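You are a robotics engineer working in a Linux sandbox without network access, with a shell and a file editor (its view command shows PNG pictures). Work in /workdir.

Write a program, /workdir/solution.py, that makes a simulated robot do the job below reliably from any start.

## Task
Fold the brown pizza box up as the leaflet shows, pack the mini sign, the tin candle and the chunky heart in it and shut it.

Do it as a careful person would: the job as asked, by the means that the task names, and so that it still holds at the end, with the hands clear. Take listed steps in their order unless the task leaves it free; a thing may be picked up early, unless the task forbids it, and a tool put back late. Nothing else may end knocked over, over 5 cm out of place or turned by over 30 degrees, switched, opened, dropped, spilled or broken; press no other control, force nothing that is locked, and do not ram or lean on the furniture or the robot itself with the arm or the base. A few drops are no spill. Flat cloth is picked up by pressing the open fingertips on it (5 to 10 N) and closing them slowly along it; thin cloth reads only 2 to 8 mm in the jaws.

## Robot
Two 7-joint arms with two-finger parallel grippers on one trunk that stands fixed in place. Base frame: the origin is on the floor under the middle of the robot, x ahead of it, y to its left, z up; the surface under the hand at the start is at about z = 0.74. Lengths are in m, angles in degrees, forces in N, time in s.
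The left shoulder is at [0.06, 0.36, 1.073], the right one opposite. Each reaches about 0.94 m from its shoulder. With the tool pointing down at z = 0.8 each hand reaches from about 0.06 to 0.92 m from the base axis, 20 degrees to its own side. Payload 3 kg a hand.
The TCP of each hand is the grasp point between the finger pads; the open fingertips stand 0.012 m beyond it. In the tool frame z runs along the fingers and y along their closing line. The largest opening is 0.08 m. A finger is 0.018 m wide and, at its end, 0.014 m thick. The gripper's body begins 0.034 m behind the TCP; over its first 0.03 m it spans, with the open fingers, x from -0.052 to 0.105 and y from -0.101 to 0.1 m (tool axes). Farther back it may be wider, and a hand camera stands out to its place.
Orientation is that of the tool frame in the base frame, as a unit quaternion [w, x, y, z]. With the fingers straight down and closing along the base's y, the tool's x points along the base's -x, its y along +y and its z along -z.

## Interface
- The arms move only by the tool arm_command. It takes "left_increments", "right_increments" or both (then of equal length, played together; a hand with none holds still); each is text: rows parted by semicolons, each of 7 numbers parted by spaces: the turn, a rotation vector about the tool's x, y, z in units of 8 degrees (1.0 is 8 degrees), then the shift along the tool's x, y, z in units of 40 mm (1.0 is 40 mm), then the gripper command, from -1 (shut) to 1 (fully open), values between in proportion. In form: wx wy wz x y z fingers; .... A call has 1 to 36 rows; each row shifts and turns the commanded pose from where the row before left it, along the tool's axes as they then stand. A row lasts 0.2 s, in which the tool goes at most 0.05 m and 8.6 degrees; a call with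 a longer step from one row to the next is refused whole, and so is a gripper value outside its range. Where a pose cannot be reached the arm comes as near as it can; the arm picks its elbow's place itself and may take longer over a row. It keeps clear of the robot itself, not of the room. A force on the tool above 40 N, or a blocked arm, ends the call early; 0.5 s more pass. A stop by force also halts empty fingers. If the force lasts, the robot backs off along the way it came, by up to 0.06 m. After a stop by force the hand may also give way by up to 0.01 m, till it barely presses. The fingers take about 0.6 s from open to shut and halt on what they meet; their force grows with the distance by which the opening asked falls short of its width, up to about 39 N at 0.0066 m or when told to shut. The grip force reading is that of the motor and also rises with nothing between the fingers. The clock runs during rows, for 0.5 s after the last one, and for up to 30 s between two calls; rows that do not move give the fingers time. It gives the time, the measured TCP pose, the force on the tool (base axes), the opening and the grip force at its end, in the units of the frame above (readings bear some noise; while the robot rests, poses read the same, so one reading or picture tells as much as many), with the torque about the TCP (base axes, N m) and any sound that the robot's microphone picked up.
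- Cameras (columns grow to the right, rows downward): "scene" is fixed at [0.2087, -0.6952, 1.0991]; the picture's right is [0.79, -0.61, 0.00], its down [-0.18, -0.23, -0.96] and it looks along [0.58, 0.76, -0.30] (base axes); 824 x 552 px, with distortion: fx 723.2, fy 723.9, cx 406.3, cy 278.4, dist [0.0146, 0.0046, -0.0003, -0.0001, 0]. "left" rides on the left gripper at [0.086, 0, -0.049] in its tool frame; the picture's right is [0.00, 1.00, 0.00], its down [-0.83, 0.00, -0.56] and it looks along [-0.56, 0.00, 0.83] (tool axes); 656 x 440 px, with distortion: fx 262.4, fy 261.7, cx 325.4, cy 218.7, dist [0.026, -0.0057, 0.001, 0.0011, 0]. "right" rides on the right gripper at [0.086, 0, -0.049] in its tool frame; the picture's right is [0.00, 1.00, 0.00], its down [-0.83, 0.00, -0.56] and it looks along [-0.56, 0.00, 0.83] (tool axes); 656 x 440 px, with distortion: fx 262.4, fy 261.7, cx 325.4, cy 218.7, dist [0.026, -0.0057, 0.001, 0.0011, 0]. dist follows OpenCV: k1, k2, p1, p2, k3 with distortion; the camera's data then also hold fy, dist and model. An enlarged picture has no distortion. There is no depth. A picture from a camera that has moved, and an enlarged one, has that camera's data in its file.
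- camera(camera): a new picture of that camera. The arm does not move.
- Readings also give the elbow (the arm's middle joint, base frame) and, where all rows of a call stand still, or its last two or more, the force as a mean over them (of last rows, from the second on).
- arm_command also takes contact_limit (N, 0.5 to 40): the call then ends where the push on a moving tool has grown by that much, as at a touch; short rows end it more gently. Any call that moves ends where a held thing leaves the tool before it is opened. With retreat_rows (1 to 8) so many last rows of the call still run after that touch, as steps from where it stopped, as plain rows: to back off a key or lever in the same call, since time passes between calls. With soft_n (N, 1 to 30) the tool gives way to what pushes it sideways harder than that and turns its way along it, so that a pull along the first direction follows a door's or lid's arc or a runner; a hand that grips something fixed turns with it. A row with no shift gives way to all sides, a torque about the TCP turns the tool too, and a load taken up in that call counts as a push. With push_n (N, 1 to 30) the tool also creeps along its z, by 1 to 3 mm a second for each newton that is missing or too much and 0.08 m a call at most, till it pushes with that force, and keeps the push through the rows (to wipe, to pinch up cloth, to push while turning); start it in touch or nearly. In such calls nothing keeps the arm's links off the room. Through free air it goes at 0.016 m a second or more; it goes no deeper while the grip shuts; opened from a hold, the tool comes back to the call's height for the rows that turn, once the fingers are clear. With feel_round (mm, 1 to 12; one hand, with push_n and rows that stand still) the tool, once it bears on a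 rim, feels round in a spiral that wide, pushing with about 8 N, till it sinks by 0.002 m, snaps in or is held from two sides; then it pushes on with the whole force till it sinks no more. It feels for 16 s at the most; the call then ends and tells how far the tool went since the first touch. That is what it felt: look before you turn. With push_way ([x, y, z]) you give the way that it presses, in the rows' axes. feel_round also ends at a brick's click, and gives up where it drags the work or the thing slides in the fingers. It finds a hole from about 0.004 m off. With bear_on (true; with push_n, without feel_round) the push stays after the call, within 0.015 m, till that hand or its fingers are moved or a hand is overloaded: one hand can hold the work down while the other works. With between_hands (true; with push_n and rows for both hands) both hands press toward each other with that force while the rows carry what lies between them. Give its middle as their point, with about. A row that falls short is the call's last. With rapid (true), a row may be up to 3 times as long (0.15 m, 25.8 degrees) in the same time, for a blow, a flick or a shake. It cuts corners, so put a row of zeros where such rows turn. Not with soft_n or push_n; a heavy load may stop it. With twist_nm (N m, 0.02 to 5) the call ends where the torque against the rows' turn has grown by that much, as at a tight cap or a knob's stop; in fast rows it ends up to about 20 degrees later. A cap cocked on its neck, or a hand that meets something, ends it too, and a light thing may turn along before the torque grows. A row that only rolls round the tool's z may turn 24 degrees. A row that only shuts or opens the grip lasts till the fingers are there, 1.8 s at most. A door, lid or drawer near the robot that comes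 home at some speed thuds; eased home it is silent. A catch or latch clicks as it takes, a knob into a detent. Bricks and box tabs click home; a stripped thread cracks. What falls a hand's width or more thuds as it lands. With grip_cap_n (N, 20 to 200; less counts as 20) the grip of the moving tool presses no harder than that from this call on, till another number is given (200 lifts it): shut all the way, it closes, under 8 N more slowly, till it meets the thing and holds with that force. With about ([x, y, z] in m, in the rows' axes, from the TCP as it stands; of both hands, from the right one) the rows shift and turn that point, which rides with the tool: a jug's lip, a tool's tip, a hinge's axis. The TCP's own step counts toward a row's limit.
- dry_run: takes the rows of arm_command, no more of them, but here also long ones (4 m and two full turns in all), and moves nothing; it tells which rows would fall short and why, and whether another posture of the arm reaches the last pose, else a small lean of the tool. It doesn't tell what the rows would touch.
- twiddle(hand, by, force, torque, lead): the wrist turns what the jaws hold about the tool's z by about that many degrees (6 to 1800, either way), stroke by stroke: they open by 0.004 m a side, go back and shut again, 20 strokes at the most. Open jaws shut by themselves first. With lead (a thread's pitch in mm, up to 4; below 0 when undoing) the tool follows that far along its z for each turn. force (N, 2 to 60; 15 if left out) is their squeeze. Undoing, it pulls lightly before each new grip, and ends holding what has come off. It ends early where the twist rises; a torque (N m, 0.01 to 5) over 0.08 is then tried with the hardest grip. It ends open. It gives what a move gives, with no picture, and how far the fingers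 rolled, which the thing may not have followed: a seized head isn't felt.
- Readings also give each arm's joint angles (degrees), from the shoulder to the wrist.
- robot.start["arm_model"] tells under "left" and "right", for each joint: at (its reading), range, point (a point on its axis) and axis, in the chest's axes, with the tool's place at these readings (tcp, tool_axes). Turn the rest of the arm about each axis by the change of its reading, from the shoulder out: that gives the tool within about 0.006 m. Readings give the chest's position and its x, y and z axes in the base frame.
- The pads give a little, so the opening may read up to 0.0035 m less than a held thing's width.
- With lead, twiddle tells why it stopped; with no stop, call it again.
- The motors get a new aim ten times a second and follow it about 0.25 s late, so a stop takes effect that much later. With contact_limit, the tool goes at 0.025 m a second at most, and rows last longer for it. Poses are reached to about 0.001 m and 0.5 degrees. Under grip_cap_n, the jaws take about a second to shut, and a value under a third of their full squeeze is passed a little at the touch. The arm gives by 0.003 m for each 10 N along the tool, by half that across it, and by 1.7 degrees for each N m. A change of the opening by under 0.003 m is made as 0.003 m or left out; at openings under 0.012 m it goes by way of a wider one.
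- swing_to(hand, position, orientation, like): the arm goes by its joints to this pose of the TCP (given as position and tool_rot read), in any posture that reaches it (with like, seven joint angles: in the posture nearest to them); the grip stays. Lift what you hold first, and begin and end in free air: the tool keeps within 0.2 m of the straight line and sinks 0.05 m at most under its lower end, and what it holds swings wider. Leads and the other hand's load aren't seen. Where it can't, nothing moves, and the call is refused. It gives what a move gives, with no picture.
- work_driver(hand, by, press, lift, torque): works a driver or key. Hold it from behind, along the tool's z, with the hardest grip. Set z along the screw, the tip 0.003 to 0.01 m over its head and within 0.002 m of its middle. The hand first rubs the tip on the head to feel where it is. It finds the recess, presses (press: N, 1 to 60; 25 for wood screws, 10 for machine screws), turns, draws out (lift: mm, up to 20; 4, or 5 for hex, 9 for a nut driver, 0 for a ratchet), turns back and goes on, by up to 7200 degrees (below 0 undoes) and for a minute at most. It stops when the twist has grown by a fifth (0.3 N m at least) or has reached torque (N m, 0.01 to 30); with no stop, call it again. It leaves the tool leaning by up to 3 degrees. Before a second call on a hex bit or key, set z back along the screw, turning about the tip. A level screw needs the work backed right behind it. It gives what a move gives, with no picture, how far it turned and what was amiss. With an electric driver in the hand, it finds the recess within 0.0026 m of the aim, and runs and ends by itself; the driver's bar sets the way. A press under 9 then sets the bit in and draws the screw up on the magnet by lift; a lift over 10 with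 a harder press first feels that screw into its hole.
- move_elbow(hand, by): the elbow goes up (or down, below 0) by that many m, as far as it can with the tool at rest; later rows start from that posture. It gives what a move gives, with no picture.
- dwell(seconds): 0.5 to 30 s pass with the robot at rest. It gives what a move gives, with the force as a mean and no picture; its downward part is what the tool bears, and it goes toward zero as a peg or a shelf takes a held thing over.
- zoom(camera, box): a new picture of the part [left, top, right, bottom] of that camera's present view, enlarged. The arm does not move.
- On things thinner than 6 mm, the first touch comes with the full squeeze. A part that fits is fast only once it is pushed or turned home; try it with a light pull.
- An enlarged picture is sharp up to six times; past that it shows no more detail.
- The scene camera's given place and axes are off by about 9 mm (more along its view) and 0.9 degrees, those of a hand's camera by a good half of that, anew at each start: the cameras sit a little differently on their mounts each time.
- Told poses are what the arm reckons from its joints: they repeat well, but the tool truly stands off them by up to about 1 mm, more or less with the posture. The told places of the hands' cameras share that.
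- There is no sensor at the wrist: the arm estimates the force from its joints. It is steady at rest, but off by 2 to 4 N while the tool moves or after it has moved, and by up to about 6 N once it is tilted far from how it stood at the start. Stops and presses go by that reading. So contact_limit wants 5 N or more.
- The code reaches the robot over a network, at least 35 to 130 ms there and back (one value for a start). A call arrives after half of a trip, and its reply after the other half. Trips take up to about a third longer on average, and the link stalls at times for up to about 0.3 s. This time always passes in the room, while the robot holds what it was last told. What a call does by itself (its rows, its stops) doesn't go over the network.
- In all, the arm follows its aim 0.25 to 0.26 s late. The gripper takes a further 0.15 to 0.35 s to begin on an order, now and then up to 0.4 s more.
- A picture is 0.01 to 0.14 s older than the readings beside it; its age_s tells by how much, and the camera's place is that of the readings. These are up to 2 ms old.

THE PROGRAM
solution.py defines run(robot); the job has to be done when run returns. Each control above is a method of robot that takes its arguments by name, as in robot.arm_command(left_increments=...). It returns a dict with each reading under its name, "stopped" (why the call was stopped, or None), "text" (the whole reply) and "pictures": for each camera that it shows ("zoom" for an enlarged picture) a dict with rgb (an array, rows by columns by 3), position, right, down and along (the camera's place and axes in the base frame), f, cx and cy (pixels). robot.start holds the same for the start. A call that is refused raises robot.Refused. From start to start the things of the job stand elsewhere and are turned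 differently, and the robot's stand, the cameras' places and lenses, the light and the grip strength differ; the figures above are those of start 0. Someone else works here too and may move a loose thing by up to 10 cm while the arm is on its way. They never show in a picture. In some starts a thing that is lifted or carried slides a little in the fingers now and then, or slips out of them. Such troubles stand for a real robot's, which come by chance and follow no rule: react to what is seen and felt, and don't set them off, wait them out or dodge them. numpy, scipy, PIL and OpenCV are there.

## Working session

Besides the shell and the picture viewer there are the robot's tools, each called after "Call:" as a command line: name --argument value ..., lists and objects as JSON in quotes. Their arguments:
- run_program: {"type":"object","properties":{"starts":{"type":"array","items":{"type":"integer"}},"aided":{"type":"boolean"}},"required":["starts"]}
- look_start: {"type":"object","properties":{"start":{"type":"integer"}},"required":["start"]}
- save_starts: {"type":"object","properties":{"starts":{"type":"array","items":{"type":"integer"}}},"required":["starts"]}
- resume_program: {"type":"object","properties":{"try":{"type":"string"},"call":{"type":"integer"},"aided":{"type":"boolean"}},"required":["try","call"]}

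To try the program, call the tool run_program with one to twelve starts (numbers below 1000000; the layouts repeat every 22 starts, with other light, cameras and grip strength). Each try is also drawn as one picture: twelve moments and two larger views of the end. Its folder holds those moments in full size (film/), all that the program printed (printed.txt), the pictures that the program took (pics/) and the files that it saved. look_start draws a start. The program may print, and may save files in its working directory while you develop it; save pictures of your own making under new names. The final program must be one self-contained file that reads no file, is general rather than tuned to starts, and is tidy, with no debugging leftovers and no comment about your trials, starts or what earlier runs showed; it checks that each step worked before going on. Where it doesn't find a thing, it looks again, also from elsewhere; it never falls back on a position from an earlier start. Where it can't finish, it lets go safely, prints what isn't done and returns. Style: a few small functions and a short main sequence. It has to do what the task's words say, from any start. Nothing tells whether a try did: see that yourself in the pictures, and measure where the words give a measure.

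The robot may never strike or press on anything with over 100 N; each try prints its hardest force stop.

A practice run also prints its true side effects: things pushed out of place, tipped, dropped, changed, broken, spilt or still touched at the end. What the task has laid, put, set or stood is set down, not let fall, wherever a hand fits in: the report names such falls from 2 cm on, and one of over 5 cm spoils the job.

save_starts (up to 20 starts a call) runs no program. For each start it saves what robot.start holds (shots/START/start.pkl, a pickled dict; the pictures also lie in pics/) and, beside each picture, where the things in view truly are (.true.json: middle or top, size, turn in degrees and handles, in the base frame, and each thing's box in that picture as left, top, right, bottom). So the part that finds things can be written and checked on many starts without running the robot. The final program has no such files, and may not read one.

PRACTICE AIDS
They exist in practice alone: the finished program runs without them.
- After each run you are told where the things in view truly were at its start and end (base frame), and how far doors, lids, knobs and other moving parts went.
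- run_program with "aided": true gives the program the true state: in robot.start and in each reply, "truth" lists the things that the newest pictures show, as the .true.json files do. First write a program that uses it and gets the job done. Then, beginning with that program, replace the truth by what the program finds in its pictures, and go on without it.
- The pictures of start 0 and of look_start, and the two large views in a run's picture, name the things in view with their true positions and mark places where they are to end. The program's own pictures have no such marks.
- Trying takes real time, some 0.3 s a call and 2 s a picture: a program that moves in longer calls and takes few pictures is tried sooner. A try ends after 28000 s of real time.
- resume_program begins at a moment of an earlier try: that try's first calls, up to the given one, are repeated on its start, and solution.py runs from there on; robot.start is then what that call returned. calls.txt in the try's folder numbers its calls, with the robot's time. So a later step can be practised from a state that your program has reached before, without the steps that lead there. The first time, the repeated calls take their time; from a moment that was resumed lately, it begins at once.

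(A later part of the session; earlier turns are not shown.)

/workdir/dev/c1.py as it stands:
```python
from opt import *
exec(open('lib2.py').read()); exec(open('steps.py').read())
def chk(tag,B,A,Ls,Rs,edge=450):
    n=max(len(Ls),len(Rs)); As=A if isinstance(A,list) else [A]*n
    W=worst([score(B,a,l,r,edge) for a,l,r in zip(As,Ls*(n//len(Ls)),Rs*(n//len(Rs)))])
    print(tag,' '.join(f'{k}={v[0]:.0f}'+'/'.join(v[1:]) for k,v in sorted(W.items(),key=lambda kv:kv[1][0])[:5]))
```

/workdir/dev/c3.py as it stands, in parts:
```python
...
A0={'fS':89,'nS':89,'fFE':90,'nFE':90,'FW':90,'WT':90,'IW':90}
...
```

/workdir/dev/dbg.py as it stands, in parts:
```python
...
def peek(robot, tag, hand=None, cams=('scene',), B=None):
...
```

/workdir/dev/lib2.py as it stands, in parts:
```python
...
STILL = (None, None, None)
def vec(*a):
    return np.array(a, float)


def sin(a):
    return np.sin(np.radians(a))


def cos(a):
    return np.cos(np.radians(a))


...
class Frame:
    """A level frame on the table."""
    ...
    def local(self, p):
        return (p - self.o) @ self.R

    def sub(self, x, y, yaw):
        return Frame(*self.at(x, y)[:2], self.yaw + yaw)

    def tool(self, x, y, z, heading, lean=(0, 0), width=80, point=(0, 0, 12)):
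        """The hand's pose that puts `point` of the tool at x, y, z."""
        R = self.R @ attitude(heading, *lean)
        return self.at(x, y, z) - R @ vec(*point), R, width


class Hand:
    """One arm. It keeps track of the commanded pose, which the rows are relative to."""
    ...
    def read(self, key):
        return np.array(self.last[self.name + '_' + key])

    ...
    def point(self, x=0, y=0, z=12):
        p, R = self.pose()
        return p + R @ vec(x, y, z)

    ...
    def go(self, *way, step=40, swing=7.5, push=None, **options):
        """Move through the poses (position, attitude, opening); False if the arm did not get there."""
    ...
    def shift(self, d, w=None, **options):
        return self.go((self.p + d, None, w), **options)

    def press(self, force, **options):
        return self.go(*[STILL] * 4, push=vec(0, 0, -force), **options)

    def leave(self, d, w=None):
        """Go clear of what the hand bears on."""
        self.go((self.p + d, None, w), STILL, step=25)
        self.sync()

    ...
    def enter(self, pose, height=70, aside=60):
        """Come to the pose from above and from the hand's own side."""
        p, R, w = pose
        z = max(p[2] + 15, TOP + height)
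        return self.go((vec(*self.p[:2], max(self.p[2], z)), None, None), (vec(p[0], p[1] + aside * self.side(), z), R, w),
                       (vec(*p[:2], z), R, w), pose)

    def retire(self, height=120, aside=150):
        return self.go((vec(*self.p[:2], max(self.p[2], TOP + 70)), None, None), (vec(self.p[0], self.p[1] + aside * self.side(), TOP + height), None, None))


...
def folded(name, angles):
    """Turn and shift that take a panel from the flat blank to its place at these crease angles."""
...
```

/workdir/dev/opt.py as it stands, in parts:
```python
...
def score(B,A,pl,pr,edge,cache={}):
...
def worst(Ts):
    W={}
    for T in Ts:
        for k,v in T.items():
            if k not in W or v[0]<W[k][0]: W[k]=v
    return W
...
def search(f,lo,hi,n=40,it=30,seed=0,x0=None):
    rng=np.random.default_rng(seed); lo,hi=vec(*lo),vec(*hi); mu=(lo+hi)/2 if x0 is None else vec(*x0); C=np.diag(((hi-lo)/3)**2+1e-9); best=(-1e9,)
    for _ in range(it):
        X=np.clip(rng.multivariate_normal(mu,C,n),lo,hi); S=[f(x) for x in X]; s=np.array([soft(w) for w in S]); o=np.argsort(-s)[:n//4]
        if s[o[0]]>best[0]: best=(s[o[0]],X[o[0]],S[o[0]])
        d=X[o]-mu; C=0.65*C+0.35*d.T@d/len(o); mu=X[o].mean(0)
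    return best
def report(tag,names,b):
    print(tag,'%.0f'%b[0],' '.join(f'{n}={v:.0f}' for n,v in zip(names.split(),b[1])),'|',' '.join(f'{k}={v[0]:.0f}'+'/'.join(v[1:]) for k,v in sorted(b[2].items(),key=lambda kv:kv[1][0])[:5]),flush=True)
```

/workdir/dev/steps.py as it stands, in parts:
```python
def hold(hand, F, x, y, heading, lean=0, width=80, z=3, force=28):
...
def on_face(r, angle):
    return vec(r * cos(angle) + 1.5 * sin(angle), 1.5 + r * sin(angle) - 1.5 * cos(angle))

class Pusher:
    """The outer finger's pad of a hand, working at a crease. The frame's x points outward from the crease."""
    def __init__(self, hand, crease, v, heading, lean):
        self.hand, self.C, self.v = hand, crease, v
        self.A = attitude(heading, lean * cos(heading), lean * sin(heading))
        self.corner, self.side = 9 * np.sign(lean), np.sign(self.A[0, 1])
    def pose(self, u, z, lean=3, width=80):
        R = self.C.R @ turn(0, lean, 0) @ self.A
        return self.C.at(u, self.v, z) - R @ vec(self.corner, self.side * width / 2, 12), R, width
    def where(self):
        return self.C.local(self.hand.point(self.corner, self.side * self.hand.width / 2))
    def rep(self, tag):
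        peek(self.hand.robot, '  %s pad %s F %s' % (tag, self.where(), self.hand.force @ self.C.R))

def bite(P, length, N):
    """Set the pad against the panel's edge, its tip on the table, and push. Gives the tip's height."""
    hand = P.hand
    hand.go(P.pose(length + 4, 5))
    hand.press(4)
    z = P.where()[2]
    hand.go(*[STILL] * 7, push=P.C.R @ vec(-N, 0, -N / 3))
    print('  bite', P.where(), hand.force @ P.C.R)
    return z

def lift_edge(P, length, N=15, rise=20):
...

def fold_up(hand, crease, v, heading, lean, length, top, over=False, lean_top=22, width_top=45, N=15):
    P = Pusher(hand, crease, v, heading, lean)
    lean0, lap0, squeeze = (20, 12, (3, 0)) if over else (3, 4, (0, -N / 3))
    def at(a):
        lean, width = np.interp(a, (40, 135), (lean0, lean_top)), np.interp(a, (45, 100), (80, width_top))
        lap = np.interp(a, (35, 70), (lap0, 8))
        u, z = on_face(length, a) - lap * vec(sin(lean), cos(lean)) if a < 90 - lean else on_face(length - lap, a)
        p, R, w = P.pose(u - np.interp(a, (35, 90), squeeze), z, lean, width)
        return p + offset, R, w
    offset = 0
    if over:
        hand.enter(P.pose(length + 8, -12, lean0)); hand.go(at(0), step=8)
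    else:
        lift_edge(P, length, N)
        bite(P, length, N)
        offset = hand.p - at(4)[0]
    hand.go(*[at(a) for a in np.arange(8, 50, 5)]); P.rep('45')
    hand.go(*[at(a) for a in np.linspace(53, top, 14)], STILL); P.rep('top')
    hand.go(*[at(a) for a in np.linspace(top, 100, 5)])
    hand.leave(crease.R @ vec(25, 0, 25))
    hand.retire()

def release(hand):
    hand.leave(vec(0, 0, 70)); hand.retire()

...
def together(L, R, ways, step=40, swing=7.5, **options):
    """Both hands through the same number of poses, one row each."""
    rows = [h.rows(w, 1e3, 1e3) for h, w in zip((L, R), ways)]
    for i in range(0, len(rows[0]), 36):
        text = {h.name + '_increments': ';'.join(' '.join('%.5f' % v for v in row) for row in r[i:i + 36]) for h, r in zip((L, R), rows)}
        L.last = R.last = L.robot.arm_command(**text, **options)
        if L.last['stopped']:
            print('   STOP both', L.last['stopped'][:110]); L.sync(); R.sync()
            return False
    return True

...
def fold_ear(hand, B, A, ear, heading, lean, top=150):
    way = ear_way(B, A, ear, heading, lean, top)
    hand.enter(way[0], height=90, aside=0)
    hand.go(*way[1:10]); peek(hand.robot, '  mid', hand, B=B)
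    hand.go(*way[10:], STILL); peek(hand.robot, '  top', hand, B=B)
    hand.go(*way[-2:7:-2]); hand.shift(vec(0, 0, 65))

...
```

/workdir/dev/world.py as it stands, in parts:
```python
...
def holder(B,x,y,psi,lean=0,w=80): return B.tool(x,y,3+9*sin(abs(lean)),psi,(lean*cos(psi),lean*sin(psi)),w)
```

```bash
cd /workdir/dev && python3 - <<'E'
s=open('steps.py').read()
s=s.replace("def __init__(self, hand, crease, v, heading, lean):\n        self.hand, self.C, self.v = hand, crease, v","def __init__(self, hand, crease, v, heading, lean, lean0=3, width0=80):\n        self.hand, self.C, self.v, self.lean0, self.width0 = hand, crease, v, lean0, width0")
s=s.replace("def pose(self, u, z, lean=3, width=80):\n","def pose(self, u, z, lean=None, width=None):\n        lean, width = lean or self.lean0, width or self.width0\n")
s=s.replace("lean_top=22, width_top=45, N=15):\n    P = Pusher(hand, crease, v, heading, lean)\n    lean0, lap0, squeeze = (20, 12, (3, 0)) if over else (3, 4, (0, -N / 3))",
"lean_top=22, width_top=45, N=15, lean0=3, width0=80):\n    P = Pusher(hand, crease, v, heading, lean, lean0, width0)\n    lean0, lap0, squeeze = (20, 12, (3, 0)) if over else (lean0, 4, (0, -N / 3))")
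s=s.replace("np.interp(a, (45, 100), (80, width_top))","np.interp(a, (45, 100), (width0, width_top))")
s+='''
TRAY = {'fS': 89, 'nS': 89}
def seat_tabs(L, B):
    hold(L, B, 0, 85.5, 90, z=52); print([l for l in L.last['text'].split('\\n') if 'heard' in l])

def back_ears(robot, L, R, B):
    for ear in ('fBE', 'nBE'):
        fold_ear(R, B, TRAY, ear, 270, (-10, -20), 150); peek(robot, ear)
    R.retire(); release(L)

def wings(robot, L, R, B, top=180):
    hold(L, B, -20, -203, 141, 22, 60)
    fold_up(R, B.sub(82, 0, 0), -271, 270, 18, 40.3, top)
    release(L); B, A = peek(robot, 'far wing')
    hold(L, B, 18, -167, 88, 22, 65)
    fold_up(R, B.sub(-82, 0, 180), 270, 90, 10, 40.3, top, True)
    release(L); B, A = peek(robot, 'near wing')
    hold(L, B, -15, -178, 88, 22)
    fold_up(R, B.sub(0, -312.5, -90), 15, 270, -18, 39.2, 150, lean_top=26, width_top=30, lean0=7, width0=30)
    release(L); B, A = peek(robot, 'flap')
    return B
'''
open('steps.py','w').write(s)
E
./mk <<'E'
def run(robot):
    L, R = Hand(robot, 'left'), Hand(robot, 'right')
    B, A = peek(robot, 'begin')
    R.go((vec(560, -250, 880), None, None))
    seat_tabs(L, B); peek(robot, 'seated')
    back_ears(robot, L, R, B)
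    B, A = peek(robot, 'ears')
    wings(robot, L, R, B)
E
```

```text
(no output)
```

Call:
resume_program --try "059_start6" --call 144 --aided true

```text
start 6: the program ran to its end; ended at 340 s after 87 calls; force stops 0; side effects: none; picture: runs/061_start6/film.png
truly, at the start (base frame, m): brown pizza box middle [0.574, 0.095, 0.741], turned -177.0 degrees; mini sign middle [0.618, -0.327, 0.751], turned -92.0 degrees; brown pizza box inside top [0.574, 0.094, 0.743], turned -177.0 degrees; tin candle middle [0.844, -0.317, 0.756], turned -105.0 degrees; chunky heart middle [0.659, 0.348, 0.75], turned 83.0 degrees; brown pizza box front wall middle [0.567, 0.211, 0.741], turned to -0.0 degrees (shut 90.0, open 0.0); brown pizza box wall top middle [0.566, 0.238, 0.741], turned to -0.0 degrees (shut 90.0, open 0.0); brown pizza box inner wall middle [0.564, 0.265, 0.741], turned to 0.0 degrees (shut 90.0, open 0.0); brown pizza box left front ear middle [0.678, 0.219, 0.741], turned to -0.0 degrees (shut 90.0, open 0.0); brown pizza box left side middle [0.684, 0.102, 0.741], turned to 0.0 degrees (shut 90.0, open 0.0); brown pizza box right front ear middle [0.457, 0.206, 0.741], turned to -0.0 degrees (shut 90.0, open 0.0); brown pizza box right lid wing middle [0.486, -0.139, 0.741], turned to 0.0 degrees (shut 90.0, open 0.0); brown pizza box right side middle [0.463, 0.089, 0.741], turned to -0.0 degrees (shut 90.0, open 0.0); brown pizza box lid flap middle [0.593, -0.236, 0.741], turned to 0.0 degrees (shut 90.0, open 0.0); brown pizza box lid middle [0.587, -0.131, 0.741], turned to 0.0 degrees (shut 90.0, open 0.0); brown pizza box back wall middle [0.58, -0.02, 0.741], turned to -0.0 degrees (shut 90.0, open 0.0)
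truly, at the end (base frame, m): brown pizza box middle [0.554, 0.102, 0.742], turned 180.0 degrees; mini sign middle [0.618, -0.327, 0.751], turned -92.0 degrees; brown pizza box inside top [0.554, 0.1, 0.743], turned 180.0 degrees; tin candle middle [0.844, -0.317, 0.756], turned -105.0 degrees; chunky heart middle [0.659, 0.348, 0.75], turned 83.0 degrees; brown pizza box right side middle [0.467, 0.102, 0.766], turned to 89.2 degrees (shut 90.0, open 0.0); brown pizza box right back ear middle [0.493, 0.009, 0.766], turned to 79.8 degrees (shut 90.0, open 0.0); brown pizza box wall top middle [0.554, 0.19, 0.789], turned to 90.6 degrees (shut 90.0, open 0.0); brown pizza box left back ear middle [0.614, 0.007, 0.766], turned to 76.0 degrees (shut 90.0, open 0.0); brown pizza box left side middle [0.64, 0.102, 0.766], turned to 89.2 degrees (shut 90.0, open 0.0); brown pizza box inner wall middle [0.554, 0.186, 0.766], turned to 88.5 degrees (shut 90.0, open 0.0); brown pizza box front wall middle [0.554, 0.194, 0.766], turned to 89.4 degrees (shut 90.0, open 0.0); brown pizza box back wall middle [0.553, -0.014, 0.742], turned to -0.1 degrees (shut 90.0, open 0.0); brown pizza box right front ear middle [0.496, 0.19, 0.766], turned to 89.6 degrees (shut 90.0, open 0.0); brown pizza box lid flap middle [0.553, -0.23, 0.742], turned to 0.0 degrees (shut 90.0, open 0.0); tea towel middle [0.608, -0.557, 0.757], its own corners [[0.734, -0.555, 0.742], [0.639, -0.547, 0.741], [0.485, -0.625, 0.741], [0.557, -0.516, 0.755]], 19% lying open
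truly, parts that move: brown pizza box front wall turns from 90 (shut) to 0 (open) degrees: -0 at the start, -0 to 89.9 on the way, 89.4 at the end; brown pizza box wall top turns from 90 (shut) to 0 (open) degrees: -0 at the start, -0 to 90.7 on the way, 90.6 at the end; brown pizza box inner wall turns from 90 (shut) to 0 (open) degrees: 0 at the start, 0 to 108 on the way, 88.5 at the end; brown pizza box left front ear turns from 90 (shut) to 0 (open) degrees: -0 at the start, -0 to -0 on the way, -0 at the end; brown pizza box left side turns from 90 (shut) to 0 (open) degrees: 0 at the start, 0 to 89.3 on the way, 89.2 at the end; brown pizza box right front ear turns from 90 (shut) to 0 (open) degrees: -0 at the start, -0 to 90 on the way, 89.6 at the end; brown pizza box right lid wing turns from 90 (shut) to 0 (open) degrees: 0 at the start, 0 to 172 on the way, 91.3 at the end; brown pizza box right side turns from 90 (shut) to 0 (open) degrees: -0 at the start, -0 to 89.3 on the way, 89.2 at the end
begin | fS=88 nS=88 nFE=90 fBE=-13 FW=90 WT=77 IW=102 | 551.2 102.8 0.6  
  hold [ 0.6 84.3 51.4] [-1.4 -2.4 27. ]
[]
seated | WT=90 IW=90 | 551.2 102.8 0.6  
  mid | fBE=68 nBE=-10 | 551.2 102.8 0.6  | tip [  50.2 -118.4   24.7] F [ 0.5  0.7 -1.1] w 0.0
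  top | fBE=147 | 551.2 102.8 0.6  | tip [ 49.4 -60.3  24.8] F [-1.4  0.2 -0.2] w 0.0
fBE | fBE=76 IW=89 | 551.6 102.8 0.8  
  mid | nBE=67 | 551.8 102.8 0.6  | tip [ -50.7 -117.9   25.5] F [-2.1  0.6 -0.5] w 0.0
  top | nBE=154 | 551.8 102.8 0.6  | tip [-49.4 -61.1  25.4] F [ 0.8 -0.   1.5] w 0.0
nBE | nBE=80 | 551.8 102.8 0.6  
ears | WT=91 | 551.3 102.7 0.9  
  hold [ -20.8 -203.2    6.6] [-1.2  2.1 28.4]
  bite [  36.3 -274.2    1.2] [14.6  1.9  1.9]
  lifted pad [  30.2 -275.    20.9] F [13.4  0.3  0.4] | fW=30 | 553.4 101.4 -0.3  
  bite [  35.3 -271.5    0.7] [13.5  4.5  6.9]
  45 pad [  23.3 -272.4   23.2] F [9.3 1.2 1.5] | fW=46 | 553.7 100.9 -0.6  
  top pad [ -33.5 -271.5    7.5] F [ 0.3  1.2 19.4] | fW=172 | 553.7 100.9 -0.6  
far wing | fW=92 | 553.8 101.2 -0.6  
  hold [  18.1 -166.7    6.3] [-3.2  0.3 28.3]
  45 pad [ 23.7 270.9  16.2] F [ 4.1 -0.1 -5.9] | nW=43 | 553.5 100.9 -0.1  
  top pad [-30.7 270.7   7.9] F [ 7.4 -1.3 17.1] | nW=172 | 553.7 100.9 0.1  
near wing | nW=91 | 553.6 101.4 -0.3  
  hold [ -14.9 -177.8    6.1] [-1.6  2.8 27.6]
  bite [41.3 15.2  1.7] [11.5 -4.5 12.8]
  lifted pad [29.6 14.5 16.5] F [-1.3 -0.2 -1.1] |  | 553.8 101.4 -0.2  
  bite [40.3 16.   1.4] [11.2 -4.2 13.8]
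  45 pad [22.4 14.9 22.2] F [-1.8 -0.  -0.5] |  | 553.8 101.4 -0.2  
  top pad [-26.2  15.   17.2] F [ 0.1 -1.   1.4] |  | 553.8 101.4 -0.2  
flap |  | 553.6 101.8 -0.2
```

```bash
cd /workdir && awk '{print $1":"$4}' runs/061_start6/calls.txt | tail -34 | sed 's/arm_command/a/' | tr '\n' ' '
```

```text
198:a 199:a 200:camera 201:a 202:camera 203:a 204:a 205:a 206:a 207:a 208:camera 209:a 210:a 211:a 212:a 213:a 214:a 215:a 216:a 217:camera 218:a 219:a 220:a 221:a 222:a 223:camera 224:a 225:camera 226:a 227:a 228:a 229:a 230:a 231:camera 
```

```bash
cd /workdir/dev && python3 - <<'E'
s=open('steps.py').read()
s=s.replace("""    hand.go(*[STILL] * 7, push=P.C.R @ vec(-N, 0, -N / 3))
    print('  bite', P.where(), hand.force @ P.C.R)""","""    hand.shift(vec(0, 0, 0.8)); print('  touch %.1f' % z, P.where(), hand.force @ P.C.R)
    hand.go(*[STILL] * 7, push=P.C.R @ vec(-N, 0, 0))
    print('  bite', P.where(), hand.force @ P.C.R)""")
s=s.replace("""    hold(L, B, -15, -178, 88, 22)
    fold_up(R, B.sub(0, -312.5, -90), 15, 270, -18, 39.2, 150, lean_top=26, width_top=30, lean0=7, width0=30)""","""    return flap(robot, L, R, B)

def flap(robot, L, R, B):
    hold(L, B, -15, -178, 88, 22)
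    fold_up(R, B.sub(0, -312.5, -90), 15, 270, -18, 39.2, 150, lean_top=26, width_top=36, lean0=7, width0=40)""")
open('steps.py','w').write(s)
E
./mk <<'E'
def run(robot):
    L, R = Hand(robot, 'left'), Hand(robot, 'right')
    B, A = peek(robot, 'begin')
    flap(robot, L, R, B)
E
```

```text
(no output)
```

Call:
resume_program --try "061_start6" --call 208 --aided true

```text
start 6: the program ran to its end; ended at 341 s after 26 calls; force stops 0; side effects: none; picture: runs/062_start6/film.png
truly, at the start (base frame, m): brown pizza box middle [0.574, 0.095, 0.741], turned -177.0 degrees; mini sign middle [0.618, -0.327, 0.751], turned -92.0 degrees; brown pizza box inside top [0.574, 0.094, 0.743], turned -177.0 degrees; tin candle middle [0.844, -0.317, 0.756], turned -105.0 degrees; chunky heart middle [0.659, 0.348, 0.75], turned 83.0 degrees; brown pizza box front wall middle [0.567, 0.211, 0.741], turned to -0.0 degrees (shut 90.0, open 0.0); brown pizza box wall top middle [0.566, 0.238, 0.741], turned to -0.0 degrees (shut 90.0, open 0.0); brown pizza box inner wall middle [0.564, 0.265, 0.741], turned to 0.0 degrees (shut 90.0, open 0.0); brown pizza box left front ear middle [0.678, 0.219, 0.741], turned to -0.0 degrees (shut 90.0, open 0.0); brown pizza box left side middle [0.684, 0.102, 0.741], turned to 0.0 degrees (shut 90.0, open 0.0); brown pizza box right front ear middle [0.457, 0.206, 0.741], turned to -0.0 degrees (shut 90.0, open 0.0); brown pizza box right lid wing middle [0.486, -0.139, 0.741], turned to 0.0 degrees (shut 90.0, open 0.0); brown pizza box right side middle [0.463, 0.089, 0.741], turned to -0.0 degrees (shut 90.0, open 0.0); brown pizza box lid flap middle [0.593, -0.236, 0.741], turned to 0.0 degrees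 (shut 90.0, open 0.0); brown pizza box lid middle [0.587, -0.131, 0.741], turned to 0.0 degrees (shut 90.0, open 0.0); brown pizza box back wall middle [0.58, -0.02, 0.741], turned to -0.0 degrees (shut 90.0, open 0.0)
truly, at the end (base frame, m): brown pizza box middle [0.553, 0.103, 0.742], turned -180.0 degrees; mini sign middle [0.618, -0.327, 0.751], turned -92.0 degrees; brown pizza box inside top [0.553, 0.102, 0.743], turned -180.0 degrees; tin candle middle [0.844, -0.317, 0.756], turned -105.0 degrees; chunky heart middle [0.659, 0.348, 0.75], turned 83.0 degrees; brown pizza box right side middle [0.466, 0.103, 0.766], turned to 89.2 degrees (shut 90.0, open 0.0); brown pizza box right back ear middle [0.493, 0.01, 0.766], turned to 79.8 degrees (shut 90.0, open 0.0); brown pizza box wall top middle [0.552, 0.192, 0.789], turned to 90.6 degrees (shut 90.0, open 0.0); brown pizza box left back ear middle [0.614, 0.009, 0.766], turned to 76.0 degrees (shut 90.0, open 0.0); brown pizza box left side middle [0.64, 0.104, 0.766], turned to 89.2 degrees (shut 90.0, open 0.0); brown pizza box inner wall middle [0.553, 0.188, 0.766], turned to 88.5 degrees (shut 90.0, open 0.0); brown pizza box front wall middle [0.552, 0.195, 0.766], turned to 89.4 degrees (shut 90.0, open 0.0); brown pizza box back wall middle [0.553, -0.013, 0.742], turned to -0.1 degrees (shut 90.0, open 0.0); brown pizza box right front ear middle [0.495, 0.192, 0.766], turned to 89.6 degrees (shut 90.0, open 0.0); brown pizza box lid flap middle [0.554, -0.229, 0.742], turned to 0.1 degrees (shut 90.0, open 0.0); tea towel middle [0.608, -0.557, 0.757], its own corners [[0.734, -0.555, 0.742], [0.639, -0.547, 0.741], [0.485, -0.625, 0.741], [0.557, -0.516, 0.755]], 19% lying open
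truly, parts that move: brown pizza box front wall turns from 90 (shut) to 0 (open) degrees: -0 at the start, -0 to 89.8 on the way, 89.4 at the end; brown pizza box wall top turns from 90 (shut) to 0 (open) degrees: -0 at the start, -0 to 90.7 on the way, 90.6 at the end; brown pizza box inner wall turns from 90 (shut) to 0 (open) degrees: 0 at the start, 0 to 102 on the way, 88.5 at the end; brown pizza box left front ear turns from 90 (shut) to 0 (open) degrees: -0 at the start, -0 to -0 on the way, -0 at the end; brown pizza box left side turns from 90 (shut) to 0 (open) degrees: 0 at the start, 0 to 89.3 on the way, 89.2 at the end; brown pizza box right front ear turns from 90 (shut) to 0 (open) degrees: -0 at the start, -0 to 89.7 on the way, 89.6 at the end; brown pizza box right lid wing turns from 90 (shut) to 0 (open) degrees: 0 at the start, 0 to 172 on the way, 91.3 at the end; brown pizza box right side turns from 90 (shut) to 0 (open) degrees: -0 at the start, -0 to 89.3 on the way, 89.2 at the end
begin | fS=89 nS=89 nFE=90 fBE=76 nBE=80 FW=89 WT=91 IW=88 nW=91 | 553.6 101.4 -0.3  
  hold [ -15.1 -177.2    6.2] [ 0.2  1.9 28.6]
  touch 1.9 [43.1 14.3  2. ] [-1.7 -2.7  3.5]
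  bite [38.3 16.   2. ] [15.1 -0.9  4.2]
  lifted pad [24.8 14.6 20.8] F [-1.1 -0.8  0.2] | fW=92 | 553.3 102.1 -0.1  
  touch 2.1 [43.3 14.5  2. ] [-1.6 -1.9  3. ]
  bite [37.9 15.5  2. ] [14.6 -0.8  2. ]
  45 pad [19.  14.7 27.4] F [-1.3 -0.7 -0.6] |  | 552.7 102.9 0.1  
  top pad [-29.5  14.3  20.9] F [-1.3 -0.4  0.9] |  | 552.7 102.9 0.1  
flap |  | 552.6 103.4 0.3
```

```bash
cd /workdir/dev && cat > c4.py <<'E'
from c3 import *
A={**A0,'fBE':76,'nBE':76,'fW':91,'nW':91}
def way(B,v,lat,l0,w):
    P=Pusher(None,B.sub(0,-312.5,-90),v,270,lat); out=[]
    for a,l,ww in ((0,l0,w),(30,l0,w),(45,l0+8,w),(70,22,45),(100,26,36),(140,26,36)):
        u,z=on_face(39.2,a)-4*vec(sin(l),cos(l)) if a<90-l else on_face(31,a)
        out.append((a,P.pose(u,max(z,1),l,ww)))
    return out
for edge in (450,560):
  B=Frame(edge+100,100,0)
  for h,v,lat in (((-15,-178,88,22,80),15,-18),((-20,-178,88,22,80),20,-22),((-10,-176,88,24,80),10,-22)):
    print(edge,h,v,lat,[ (a,)+score(B,{**A,'FLAP':a},holder(B,*h),p,edge)['arms'][:2] for a,p in way(B,v,lat,3,56)])
E
timeout 550 python3 c4.py
```

```text
450 (-15, -178, 88, 22, 80) 15 -18 [(0, -1, 'wrist5'), (30, -4, 'wrist5'), (45, 10, 'wrist5'), (70, 39, 'block'), (100, 37, 'block'), (140, 16, 'block')]
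450 (-20, -178, 88, 22, 80) 20 -22 [(0, 10, 'wrist5'), (30, 8, 'wrist5'), (45, 28, 'block'), (70, 43, 'block'), (100, 41, 'block'), (140, 20, 'block')]
450 (-10, -176, 88, 24, 80) 10 -22 [(0, 1, 'wrist5'), (30, -2, 'wrist5'), (45, 13, 'wrist5'), (70, 42, 'block'), (100, 39, 'block'), (140, 19, 'block')]
560 (-15, -178, 88, 22, 80) 15 -18 [(0, 14, 'wrist5'), (30, 11, 'wrist5'), (45, 25, 'block'), (70, 39, 'block'), (100, 37, 'block'), (140, 16, 'block')]
560 (-20, -178, 88, 22, 80) 20 -22 [(0, 22, 'block'), (30, 17, 'block'), (45, 28, 'block'), (70, 43, 'block'), (100, 41, 'block'), (140, 20, 'block')]
560 (-10, -176, 88, 24, 80) 10 -22 [(0, 18, 'wrist5'), (30, 15, 'wrist5'), (45, 28, 'block'), (70, 42, 'block'), (100, 39, 'block'), (140, 19, 'block')]
```

```bash
cd /workdir/dev && cat >> steps.py <<'E'

class Blade(Pusher):
    """The flank of the shut fingers, the camera outward."""
    def __init__(self, hand, crease, v):
        self.hand, self.C, self.v = hand, crease, v
    def pose(self, u, z, lean=0, width=0):
        return self.C.tool(u, self.v, z, 0, (lean, 0), 0, (-9, 0, 12))
    def where(self):
        return self.C.local(self.hand.point(-9, 0))

def flap(robot, L, R, B, top=176):
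    hold(L, B, 0, -182, 90, 20)
    P = Blade(R, B.sub(0, -312.5, -90), 0); length, N = 39.2, 15
    def at(a):
        lean = np.interp(a, (10, 50), (0, 10))
        lap = np.interp(a, (35, 70), (4, 8))
        u, z = on_face(length, a) - lap * vec(sin(lean), cos(lean)) if a < 90 - lean else on_face(length - lap, a)
        p, R, w = P.pose(u - np.interp(a, (35, 90), (0, -N / 3)), z + np.interp(a, (150, 170), (0, 1)), lean)
        return p + offset, R, w
    offset = 0
    lift_edge(P, length, N)
    bite(P, length, N)
    offset = R.p - at(4)[0]
    R.go(*[at(a) for a in np.arange(8, 50, 5)]); P.rep('45')
    R.go(*[at(a) for a in np.linspace(53, top, 14)], STILL); P.rep('top')
    R.go(*[at(a) for a in np.linspace(top, 100, 5)])
    R.leave(P.C.R @ vec(25, 0, 25)); R.retire()
    release(L); B, A = peek(robot, 'flap')
    return B
E
cat > c4.py <<'E'
from c3 import *
A={**A0,'fBE':76,'nBE':76,'fW':91,'nW':91}
for edge in (450,560):
  B=Frame(edge+100,100,0); P=Blade(None,B.sub(0,-312.5,-90),0)
  for h in ((0,-182,90,20,80),):
    print(edge,h,[ (a,)+score(B,{**A,'FLAP':a},holder(B,*h),P.pose(*on_face(33,a),min(a/4,10)),edge)['arms'][:2] for a in (0,30,60,90,130,172)])
E
python3 c4.py; ./mk <<'E'
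def run(robot):
    L, R = Hand(robot, 'left'), Hand(robot, 'right')
    B, A = peek(robot, 'begin')
    flap(robot, L, R, B)
E
```

```text
450 (0, -182, 90, 20, 80) [(0, 17, 'wrist5'), (30, 9, 'wrist5'), (60, -2, 'wrist5'), (90, -12, 'wrist5'), (130, -31, 'wrist5'), (172, -44, 'wrist5')]
560 (0, -182, 90, 20, 80) [(0, 20, 'wrist5'), (30, 25, 'wrist5'), (60, 15, 'wrist5'), (90, 2, 'wrist5'), (130, -17, 'wrist5'), (172, -25, 'wrist5')]
```

```bash
cd /workdir/dev && cat > c4.py <<'E'
from c3 import *
A={**A0,'fBE':76,'nBE':76,'fW':91,'nW':91}
def way(B,v,lat,lt):
    C=B.sub(0,-312.5,-90)
    return [(a,C.tool(*np.insert(on_face(34,a),1,v),0,(l,lat*(1 if a else 0.5)),0,(-9,0,12))) for a,l in ((0,0),(30,lt/2),(60,lt),(110,lt),(172,lt))]
def f(x):
    T=[]
    for edge in (450,560):
        B=Frame(edge+100,100,0); h=holder(B,x[0],x[1],x[2],x[3],80)
        T+=[score(B,{**A,'FLAP':a},h,p,edge) for a,p in way(B,x[4],x[5],x[6])]
    W=worst(T); W['off']=(55-abs(x[0]-x[4]),)
    return W
for seed in (0,1):
  report('flap','hx hy psi lean v lat lt',search(f,(-35,-195,60,10,-35,-20,5),(35,-178,120,24,35,20,20),n=30,it=14,seed=seed))
E
timeout 550 python3 c4.py
```

```text
flap 14 hx=5 hy=-178 psi=100 lean=18 v=35 lat=0 lt=20 | arms=17wrist5/wrist5 lcard=18cam/nBE rcard=20body/fW off=25 rtable=37
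flap 10 hx=-32 hy=-178 psi=77 lean=12 v=7 lat=-0 lt=20 | arms=12wrist6b/wrist5 off=16 rcard=20body/fW lcard=22cam/nBE rtable=37
```

```bash
cd /workdir/dev && sed -i 's/hold(L, B, 0, -182, 90, 20)/hold(L, B, 0, -178, 98, 19)/; s/P = Blade(R, B.sub(0, -312.5, -90), 0)/P = Blade(R, B.sub(0, -312.5, -90), 25)/; s/lean = np.interp(a, (10, 50), (0, 10))/lean = np.interp(a, (8, 55), (0, 20))/' steps.py && ./mk <<'E'
def run(robot):
    L, R = Hand(robot, 'left'), Hand(robot, 'right')
    B, A = peek(robot, 'begin')
    flap(robot, L, R, B)
E
```

```text
(no output)
```

Call:
resume_program --try "061_start6" --call 208 --aided true

```text
start 6: the program ran to its end; ended at 338 s after 26 calls; force stops 0; side effects: none; picture: runs/063_start6/film.png
truly, at the start (base frame, m): brown pizza box middle [0.574, 0.095, 0.741], turned -177.0 degrees; mini sign middle [0.618, -0.327, 0.751], turned -92.0 degrees; brown pizza box inside top [0.574, 0.094, 0.743], turned -177.0 degrees; tin candle middle [0.844, -0.317, 0.756], turned -105.0 degrees; chunky heart middle [0.659, 0.348, 0.75], turned 83.0 degrees; brown pizza box front wall middle [0.567, 0.211, 0.741], turned to -0.0 degrees (shut 90.0, open 0.0); brown pizza box wall top middle [0.566, 0.238, 0.741], turned to -0.0 degrees (shut 90.0, open 0.0); brown pizza box inner wall middle [0.564, 0.265, 0.741], turned to 0.0 degrees (shut 90.0, open 0.0); brown pizza box left front ear middle [0.678, 0.219, 0.741], turned to -0.0 degrees (shut 90.0, open 0.0); brown pizza box left side middle [0.684, 0.102, 0.741], turned to 0.0 degrees (shut 90.0, open 0.0); brown pizza box right front ear middle [0.457, 0.206, 0.741], turned to -0.0 degrees (shut 90.0, open 0.0); brown pizza box right lid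 wing middle [0.486, -0.139, 0.741], turned to 0.0 degrees (shut 90.0, open 0.0); brown pizza box right side middle [0.463, 0.089, 0.741], turned to -0.0 degrees (shut 90.0, open 0.0); brown pizza box lid flap middle [0.593, -0.236, 0.741], turned to 0.0 degrees (shut 90.0, open 0.0); brown pizza box lid middle [0.587, -0.131, 0.741], turned to 0.0 degrees (shut 90.0, open 0.0); brown pizza box back wall middle [0.58, -0.02, 0.741], turned to -0.0 degrees (shut 90.0, open 0.0)
truly, at the end (base frame, m): brown pizza box middle [0.553, 0.103, 0.742], turned -180.0 degrees; mini sign middle [0.618, -0.327, 0.751], turned -92.0 degrees; brown pizza box inside top [0.553, 0.101, 0.743], turned -180.0 degrees; tin candle middle [0.844, -0.317, 0.756], turned -105.0 degrees; chunky heart middle [0.659, 0.348, 0.75], turned 83.0 degrees; brown pizza box right side middle [0.466, 0.103, 0.766], turned to 89.2 degrees (shut 90.0, open 0.0); brown pizza box right back ear middle [0.493, 0.01, 0.766], turned to 79.8 degrees (shut 90.0, open 0.0); brown pizza box wall top middle [0.552, 0.191, 0.789], turned to 90.6 degrees (shut 90.0, open 0.0); brown pizza box left side middle [0.64, 0.103, 0.766], turned to 89.2 degrees (shut 90.0, open 0.0); brown pizza box left back ear middle [0.614, 0.008, 0.766], turned to 76.0 degrees (shut 90.0, open 0.0); brown pizza box inner wall middle [0.552, 0.188, 0.766], turned to 88.5 degrees (shut 90.0, open 0.0); brown pizza box front wall middle [0.552, 0.195, 0.766], turned to 89.4 degrees (shut 90.0, open 0.0); brown pizza box back wall middle [0.553, -0.013, 0.742], turned to -0.1 degrees (shut 90.0, open 0.0); tea towel middle [0.608, -0.557, 0.757], its own corners [[0.734, -0.555, 0.742], [0.639, -0.547, 0.741], [0.485, -0.625, 0.741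], [0.557, -0.516, 0.755]], 19% lying open; brown pizza box lid flap middle [0.554, -0.209, 0.761], turned to 90.9 degrees (shut 90.0, open 0.0); brown pizza box lid middle [0.554, -0.123, 0.741], turned to 0.1 degrees (shut 90.0, open 0.0)
truly, parts that move: brown pizza box front wall turns from 90 (shut) to 0 (open) degrees: -0 at the start, -0 to 89.4 on the way, 89.4 at the end; brown pizza box wall top turns from 90 (shut) to 0 (open) degrees: -0 at the start, -0 to 90.7 on the way, 90.6 at the end; brown pizza box inner wall turns from 90 (shut) to 0 (open) degrees: 0 at the start, 0 to 88.5 on the way, 88.5 at the end; brown pizza box left front ear turns from 90 (shut) to 0 (open) degrees: -0 at the start, -0 to -0 on the way, -0 at the end; brown pizza box left side turns from 90 (shut) to 0 (open) degrees: 0 at the start, 0 to 89.2 on the way, 89.2 at the end; brown pizza box right front ear turns from 90 (shut) to 0 (open) degrees: -0 at the start, -0 to -0 on the way, -0 at the end; brown pizza box right lid wing turns from 90 (shut) to 0 (open) degrees: 0 at the start, 0 to 91.3 on the way, 91.3 at the end; brown pizza box right side turns from 90 (shut) to 0 (open) degrees: -0 at the start, -0 to 89.2 on the way, 89.2 at the end
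begin | fS=89 nS=89 fBE=76 nBE=80 WT=91 IW=88 fW=92 nW=91 | 553.6 101.4 -0.4  
  hold [   0.  -177.7    5.8] [-0.   2.4 28.9]
  touch 0.4 [43.3 24.1  0.4] [-1.5  0.3  1.2]
  bite [38.7 25.8  0.5] [13.9  0.4 -0.1]
  lifted pad [33.1 25.5 21.5] F [13.7 -0.3  4.8] | FLAP=32 | 553.2 102.4 0.2  
  touch 0.4 [43.6 25.3  0.4] [-1.5 -1.   2.6]
  bite [37.7 26.1  0.4] [15.8 -1.7  4. ]
  45 pad [19.9 26.2 26.6] F [3.8 0.  1.2] | FLAP=56 | 552.6 102.6 0.3  
  top pad [-33.6  25.5  11.3] F [ 4.5 -2.1 12.1] | FW=89 FLAP=172 | 552.6 102.6 0.3  
flap | FLAP=91 | 552.6 102.8 0.2
```

```bash
cd /workdir/dev && cat >> steps.py <<'E'

def lid_point(total, r=312.5, back=90):
    wall = min(back, total - min(12, total / 2))
    R, t = folded('LID', {'BW': wall, 'LID': total - wall})
    return R @ vec(0, -r, 0) + t

def lid_pose(B, a, x=0, back=90):
    lean = np.interp(a, (10, 60), (0, 20))
    lap = np.interp(a, (25, 60), (0, 14))
    p = lid_point(a, 314) - lap * vec(0, -sin(lean), cos(lean)) if a < 90 - lean else lid_point(a, 314 - lap, back)
    return B.tool(x, *p[1:], 270, (0, -lean), 0, (-9, 0, 12))

def raise_back(robot, L, R, B):
    L.enter(B.tool(0, 88, 25, 180, width=36), 90, 0); L.go((None, None, 0), STILL, STILL, STILL, STILL); L.press(10, bear_on=True)
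    P = Blade(R, B.sub(0, -91.5, -90), 0)
    R.enter(P.pose(226.5, 5)); bite(P, 222.5, 8)
    off = R.p - lid_pose(B, 0)[0]
    def at(a):
        p, A, w = lid_pose(B, a)
        return p + off + B.R @ vec(0, np.interp(a, (30, 60), (0, -3)), 0), A, w
    for lo, hi in ((0, 30), (30, 66), (66, 108)):
        R.go(*[at(a) for a in np.arange(lo, hi, 3) + 3]); peek(robot, '  up %d' % hi, R, B=B)
    R.go(*[at(a) for a in np.arange(102, 44, -6)]); R.leave(B.R @ vec(0, -25, 0))
    L.go((None, None, 36), STILL, STILL); release(L)

def shut(robot, L, R, B):
    def tuck(y, z): return B.tool(35, y, z, 90, (0, 38), 0, (-9, 0, 12))
    L.enter(tuck(94.5, 42), 100, 60)
    R.go(lid_pose(B, 45, -25))
    for lo, hi in ((45, 99), (99, 135), (135, 156)):
        R.go(*[lid_pose(B, a, -25) for a in np.arange(lo, hi, 3) + 3]); peek(robot, '  over %d' % hi, R, B=B)
    L.go(tuck(97, 64))
    R.go(*[lid_pose(B, a, -25) for a in (159, 162, 164.5)]); peek(robot, '  near', R, B=B)
    L.go(tuck(80, 64), step=5); peek(robot, '  tucked', L, B=B)
    R.go(*[lid_pose(B, a, -25) for a in (166, 168, 170, 172)]); peek(robot, '  in', R, B=B)
    L.go(tuck(130, 80)); L.retire()
    R.go(*[lid_pose(B, a, -25) for a in (174, 176, 178, 180)], STILL); peek(robot, '  shut', R, B=B); print([l for l in R.last['text'].split('\n') if 'heard' in l])
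    R.press(8); peek(robot, '  pressed', R, B=B); print([l for l in R.last['text'].split('\n') if 'heard' in l])
    R.go((R.p + vec(0, 0, 15), None, None), step=3); peek(robot, '  eased', R, B=B)
    R.go((R.p + vec(0, 0, 60), None, None), step=10); peek(robot, '  eased', R, B=B)
E
./mk <<'E'
def run(robot):
    L, R = Hand(robot, 'left'), Hand(robot, 'right')
    B, A = peek(robot, 'begin')
    raise_back(robot, L, R, B)
    B, A = peek(robot, 'back')
    shut(robot, L, R, B)
E
```

```text
(no output)
```

Call:
resume_program --try "063_start6" --call 234 --aided true

```text
start 6: the program ran to its end; ended at 400 s after 46 calls; force stops 0; side effects: none; picture: runs/064_start6/film.png
truly, at the start (base frame, m): brown pizza box middle [0.574, 0.095, 0.741], turned -177.0 degrees; mini sign middle [0.618, -0.327, 0.751], turned -92.0 degrees; brown pizza box inside top [0.574, 0.094, 0.743], turned -177.0 degrees; tin candle middle [0.844, -0.317, 0.756], turned -105.0 degrees; chunky heart middle [0.659, 0.348, 0.75], turned 83.0 degrees; brown pizza box front wall middle [0.567, 0.211, 0.741], turned to -0.0 degrees (shut 90.0, open 0.0); brown pizza box wall top middle [0.566, 0.238, 0.741], turned to -0.0 degrees (shut 90.0, open 0.0); brown pizza box inner wall middle [0.564, 0.265, 0.741], turned to 0.0 degrees (shut 90.0, open 0.0); brown pizza box left front ear middle [0.678, 0.219, 0.741], turned to -0.0 degrees (shut 90.0, open 0.0); brown pizza box left side middle [0.684, 0.102, 0.741], turned to 0.0 degrees (shut 90.0, open 0.0); brown pizza box right front ear middle [0.457, 0.206, 0.741], turned to -0.0 degrees (shut 90.0, open 0.0); brown pizza box right lid wing middle [0.486, -0.139, 0.741], turned to 0.0 degrees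 (shut 90.0, open 0.0); brown pizza box right side middle [0.463, 0.089, 0.741], turned to -0.0 degrees (shut 90.0, open 0.0); brown pizza box lid flap middle [0.593, -0.236, 0.741], turned to 0.0 degrees (shut 90.0, open 0.0); brown pizza box lid middle [0.587, -0.131, 0.741], turned to 0.0 degrees (shut 90.0, open 0.0); brown pizza box back wall middle [0.58, -0.02, 0.741], turned to -0.0 degrees (shut 90.0, open 0.0)
truly, at the end (base frame, m): brown pizza box middle [0.554, 0.102, 0.742], turned -180.0 degrees; mini sign middle [0.618, -0.327, 0.751], turned -92.0 degrees; brown pizza box inside top [0.554, 0.101, 0.743], turned -180.0 degrees; tin candle middle [0.844, -0.317, 0.756], turned -105.0 degrees; chunky heart middle [0.659, 0.348, 0.75], turned 83.0 degrees; brown pizza box wall top middle [0.554, 0.191, 0.79], turned to 89.4 degrees (shut 90.0, open 0.0); brown pizza box inner wall middle [0.554, 0.187, 0.766], turned to 89.8 degrees (shut 90.0, open 0.0); brown pizza box front wall middle [0.554, 0.194, 0.766], turned to 89.4 degrees (shut 90.0, open 0.0); brown pizza box right front ear middle [0.496, 0.191, 0.766], turned to 89.6 degrees (shut 90.0, open 0.0); brown pizza box right side middle [0.467, 0.102, 0.766], turned to 89.3 degrees (shut 90.0, open 0.0); brown pizza box left front ear middle [0.611, 0.191, 0.766], turned to 89.6 degrees (shut 90.0, open 0.0); brown pizza box left side middle [0.641, 0.103, 0.766], turned to 89.3 degrees (shut 90.0, open 0.0); brown pizza box right back ear middle [0.494, 0.009, 0.766], turned to 79.7 degrees (shut 90.0, open 0.0); brown pizza box left back ear middle [0.615, 0.008, 0.766], turned to 75.9 degrees (shut 90.0, open 0.0); brown pizza box back wall middle [0.555, -0.013, 0.742], turned to -0.6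 degrees (shut 90.0, open 0.0); brown pizza box right lid wing middle [0.474, -0.123, 0.776], turned to 91.2 degrees (shut 90.0, open 0.0)
truly, parts that move: brown pizza box front wall turns from 90 (shut) to 0 (open) degrees: -0 at the start, -0 to 90.4 on the way, 89.4 at the end; brown pizza box wall top turns from 90 (shut) to 0 (open) degrees: -0 at the start, -0 to 90.7 on the way, 89.4 at the end; brown pizza box inner wall turns from 90 (shut) to 0 (open) degrees: 0 at the start, 0 to 90.2 on the way, 89.8 at the end; brown pizza box left front ear turns from 90 (shut) to 0 (open) degrees: -0 at the start, -0 to 89.6 on the way, 89.6 at the end; brown pizza box left side turns from 90 (shut) to 0 (open) degrees: 0 at the start, 0 to 89.3 on the way, 89.3 at the end; brown pizza box right front ear turns from 90 (shut) to 0 (open) degrees: -0 at the start, -0 to 89.6 on the way, 89.6 at the end; brown pizza box right lid wing turns from 90 (shut) to 0 (open) degrees: 0 at the start, 0 to 91.3 on the way, 91.2 at the end; brown pizza box right side turns from 90 (shut) to 0 (open) degrees: -0 at the start, -0 to 89.3 on the way, 89.3 at the end
begin | fS=89 nS=89 fBE=76 nBE=80 FW=89 WT=91 IW=88 FLAP=91 | 552.6 102.8 0.2  
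  touch 0.4 [227.4  -1.    0.4] [-1.7  0.2  1.3]
  bite [220.8   0.1   0.5] [ 8.4 -0.8  1.7]
  up 30 | FW=90 IW=90 BW=11 LID=21 fW=92 nW=91 FLAP=92 | 554.2 104.4 0.2  | tip [   0.5 -293.3  100.1] F [-1.9 -4.3  1.8] w 0.0
  up 66 | LID=11 FLAP=91 | 554.4 102.6 0.3  | tip [   0.5 -193.   183.2] F [-0.2  0.8  0.4] w 0.0
  up 108 | BW=-1 | 554.2 102.6 0.2  | tip [  0.4 -48.6 199.8] F [-0.8  0.7 -0.7] w 0.0
back | FW=89 WT=89 | 554.4 102.4 0.3  
  over 99 |  | 554.4 102.4 0.3  | tip [-23.7 -78.5 204. ] F [-0.6  1.4 -0.6] w 0.0
  over 135 |  | 554.4 102.4 0.3  | tip [-23.2  12.  160.8] F [-0.2  1.  -0.2] w 0.0
  over 156 |  | 554.4 102.4 0.3  | tip [-23.6  46.2 112.5] F [-0.7  0.5  0. ] w 0.0
  near |  | 554.4 102.4 0.3  | tip [-22.6  54.4  90. ] F [0.1 1.2 1.2] w 0.0
  tucked |  | 554.4 102.4 0.3  | tip [35.2 87.4 57.8] F [ 0.8  1.4 -1.1] w 0.0
  in |  | 554.4 102.4 0.3  | tip [-23.2  59.1  70.1] F [-0.8  0.5  0.2] w 0.0
  shut |  | 554.4 102.4 0.3  | tip [-23.5  61.2  47.7] F [-1.4  1.5 -0.2] w 0.0
[]
  pressed |  | 554.4 102.4 0.3  | tip [-23.2  61.1  34.8] F [-0.9  2.   0.1] w 0.0
[]
  eased |  | 554.4 102.4 0.3  | tip [-23.4  60.9  49.4] F [-0.9  1.4 -0.5] w 0.0
  eased |  | 554.4 102.4 0.3  | tip [-23.4  60.4 109.3] F [-0.9  1.1  0.1] w 0.0
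```

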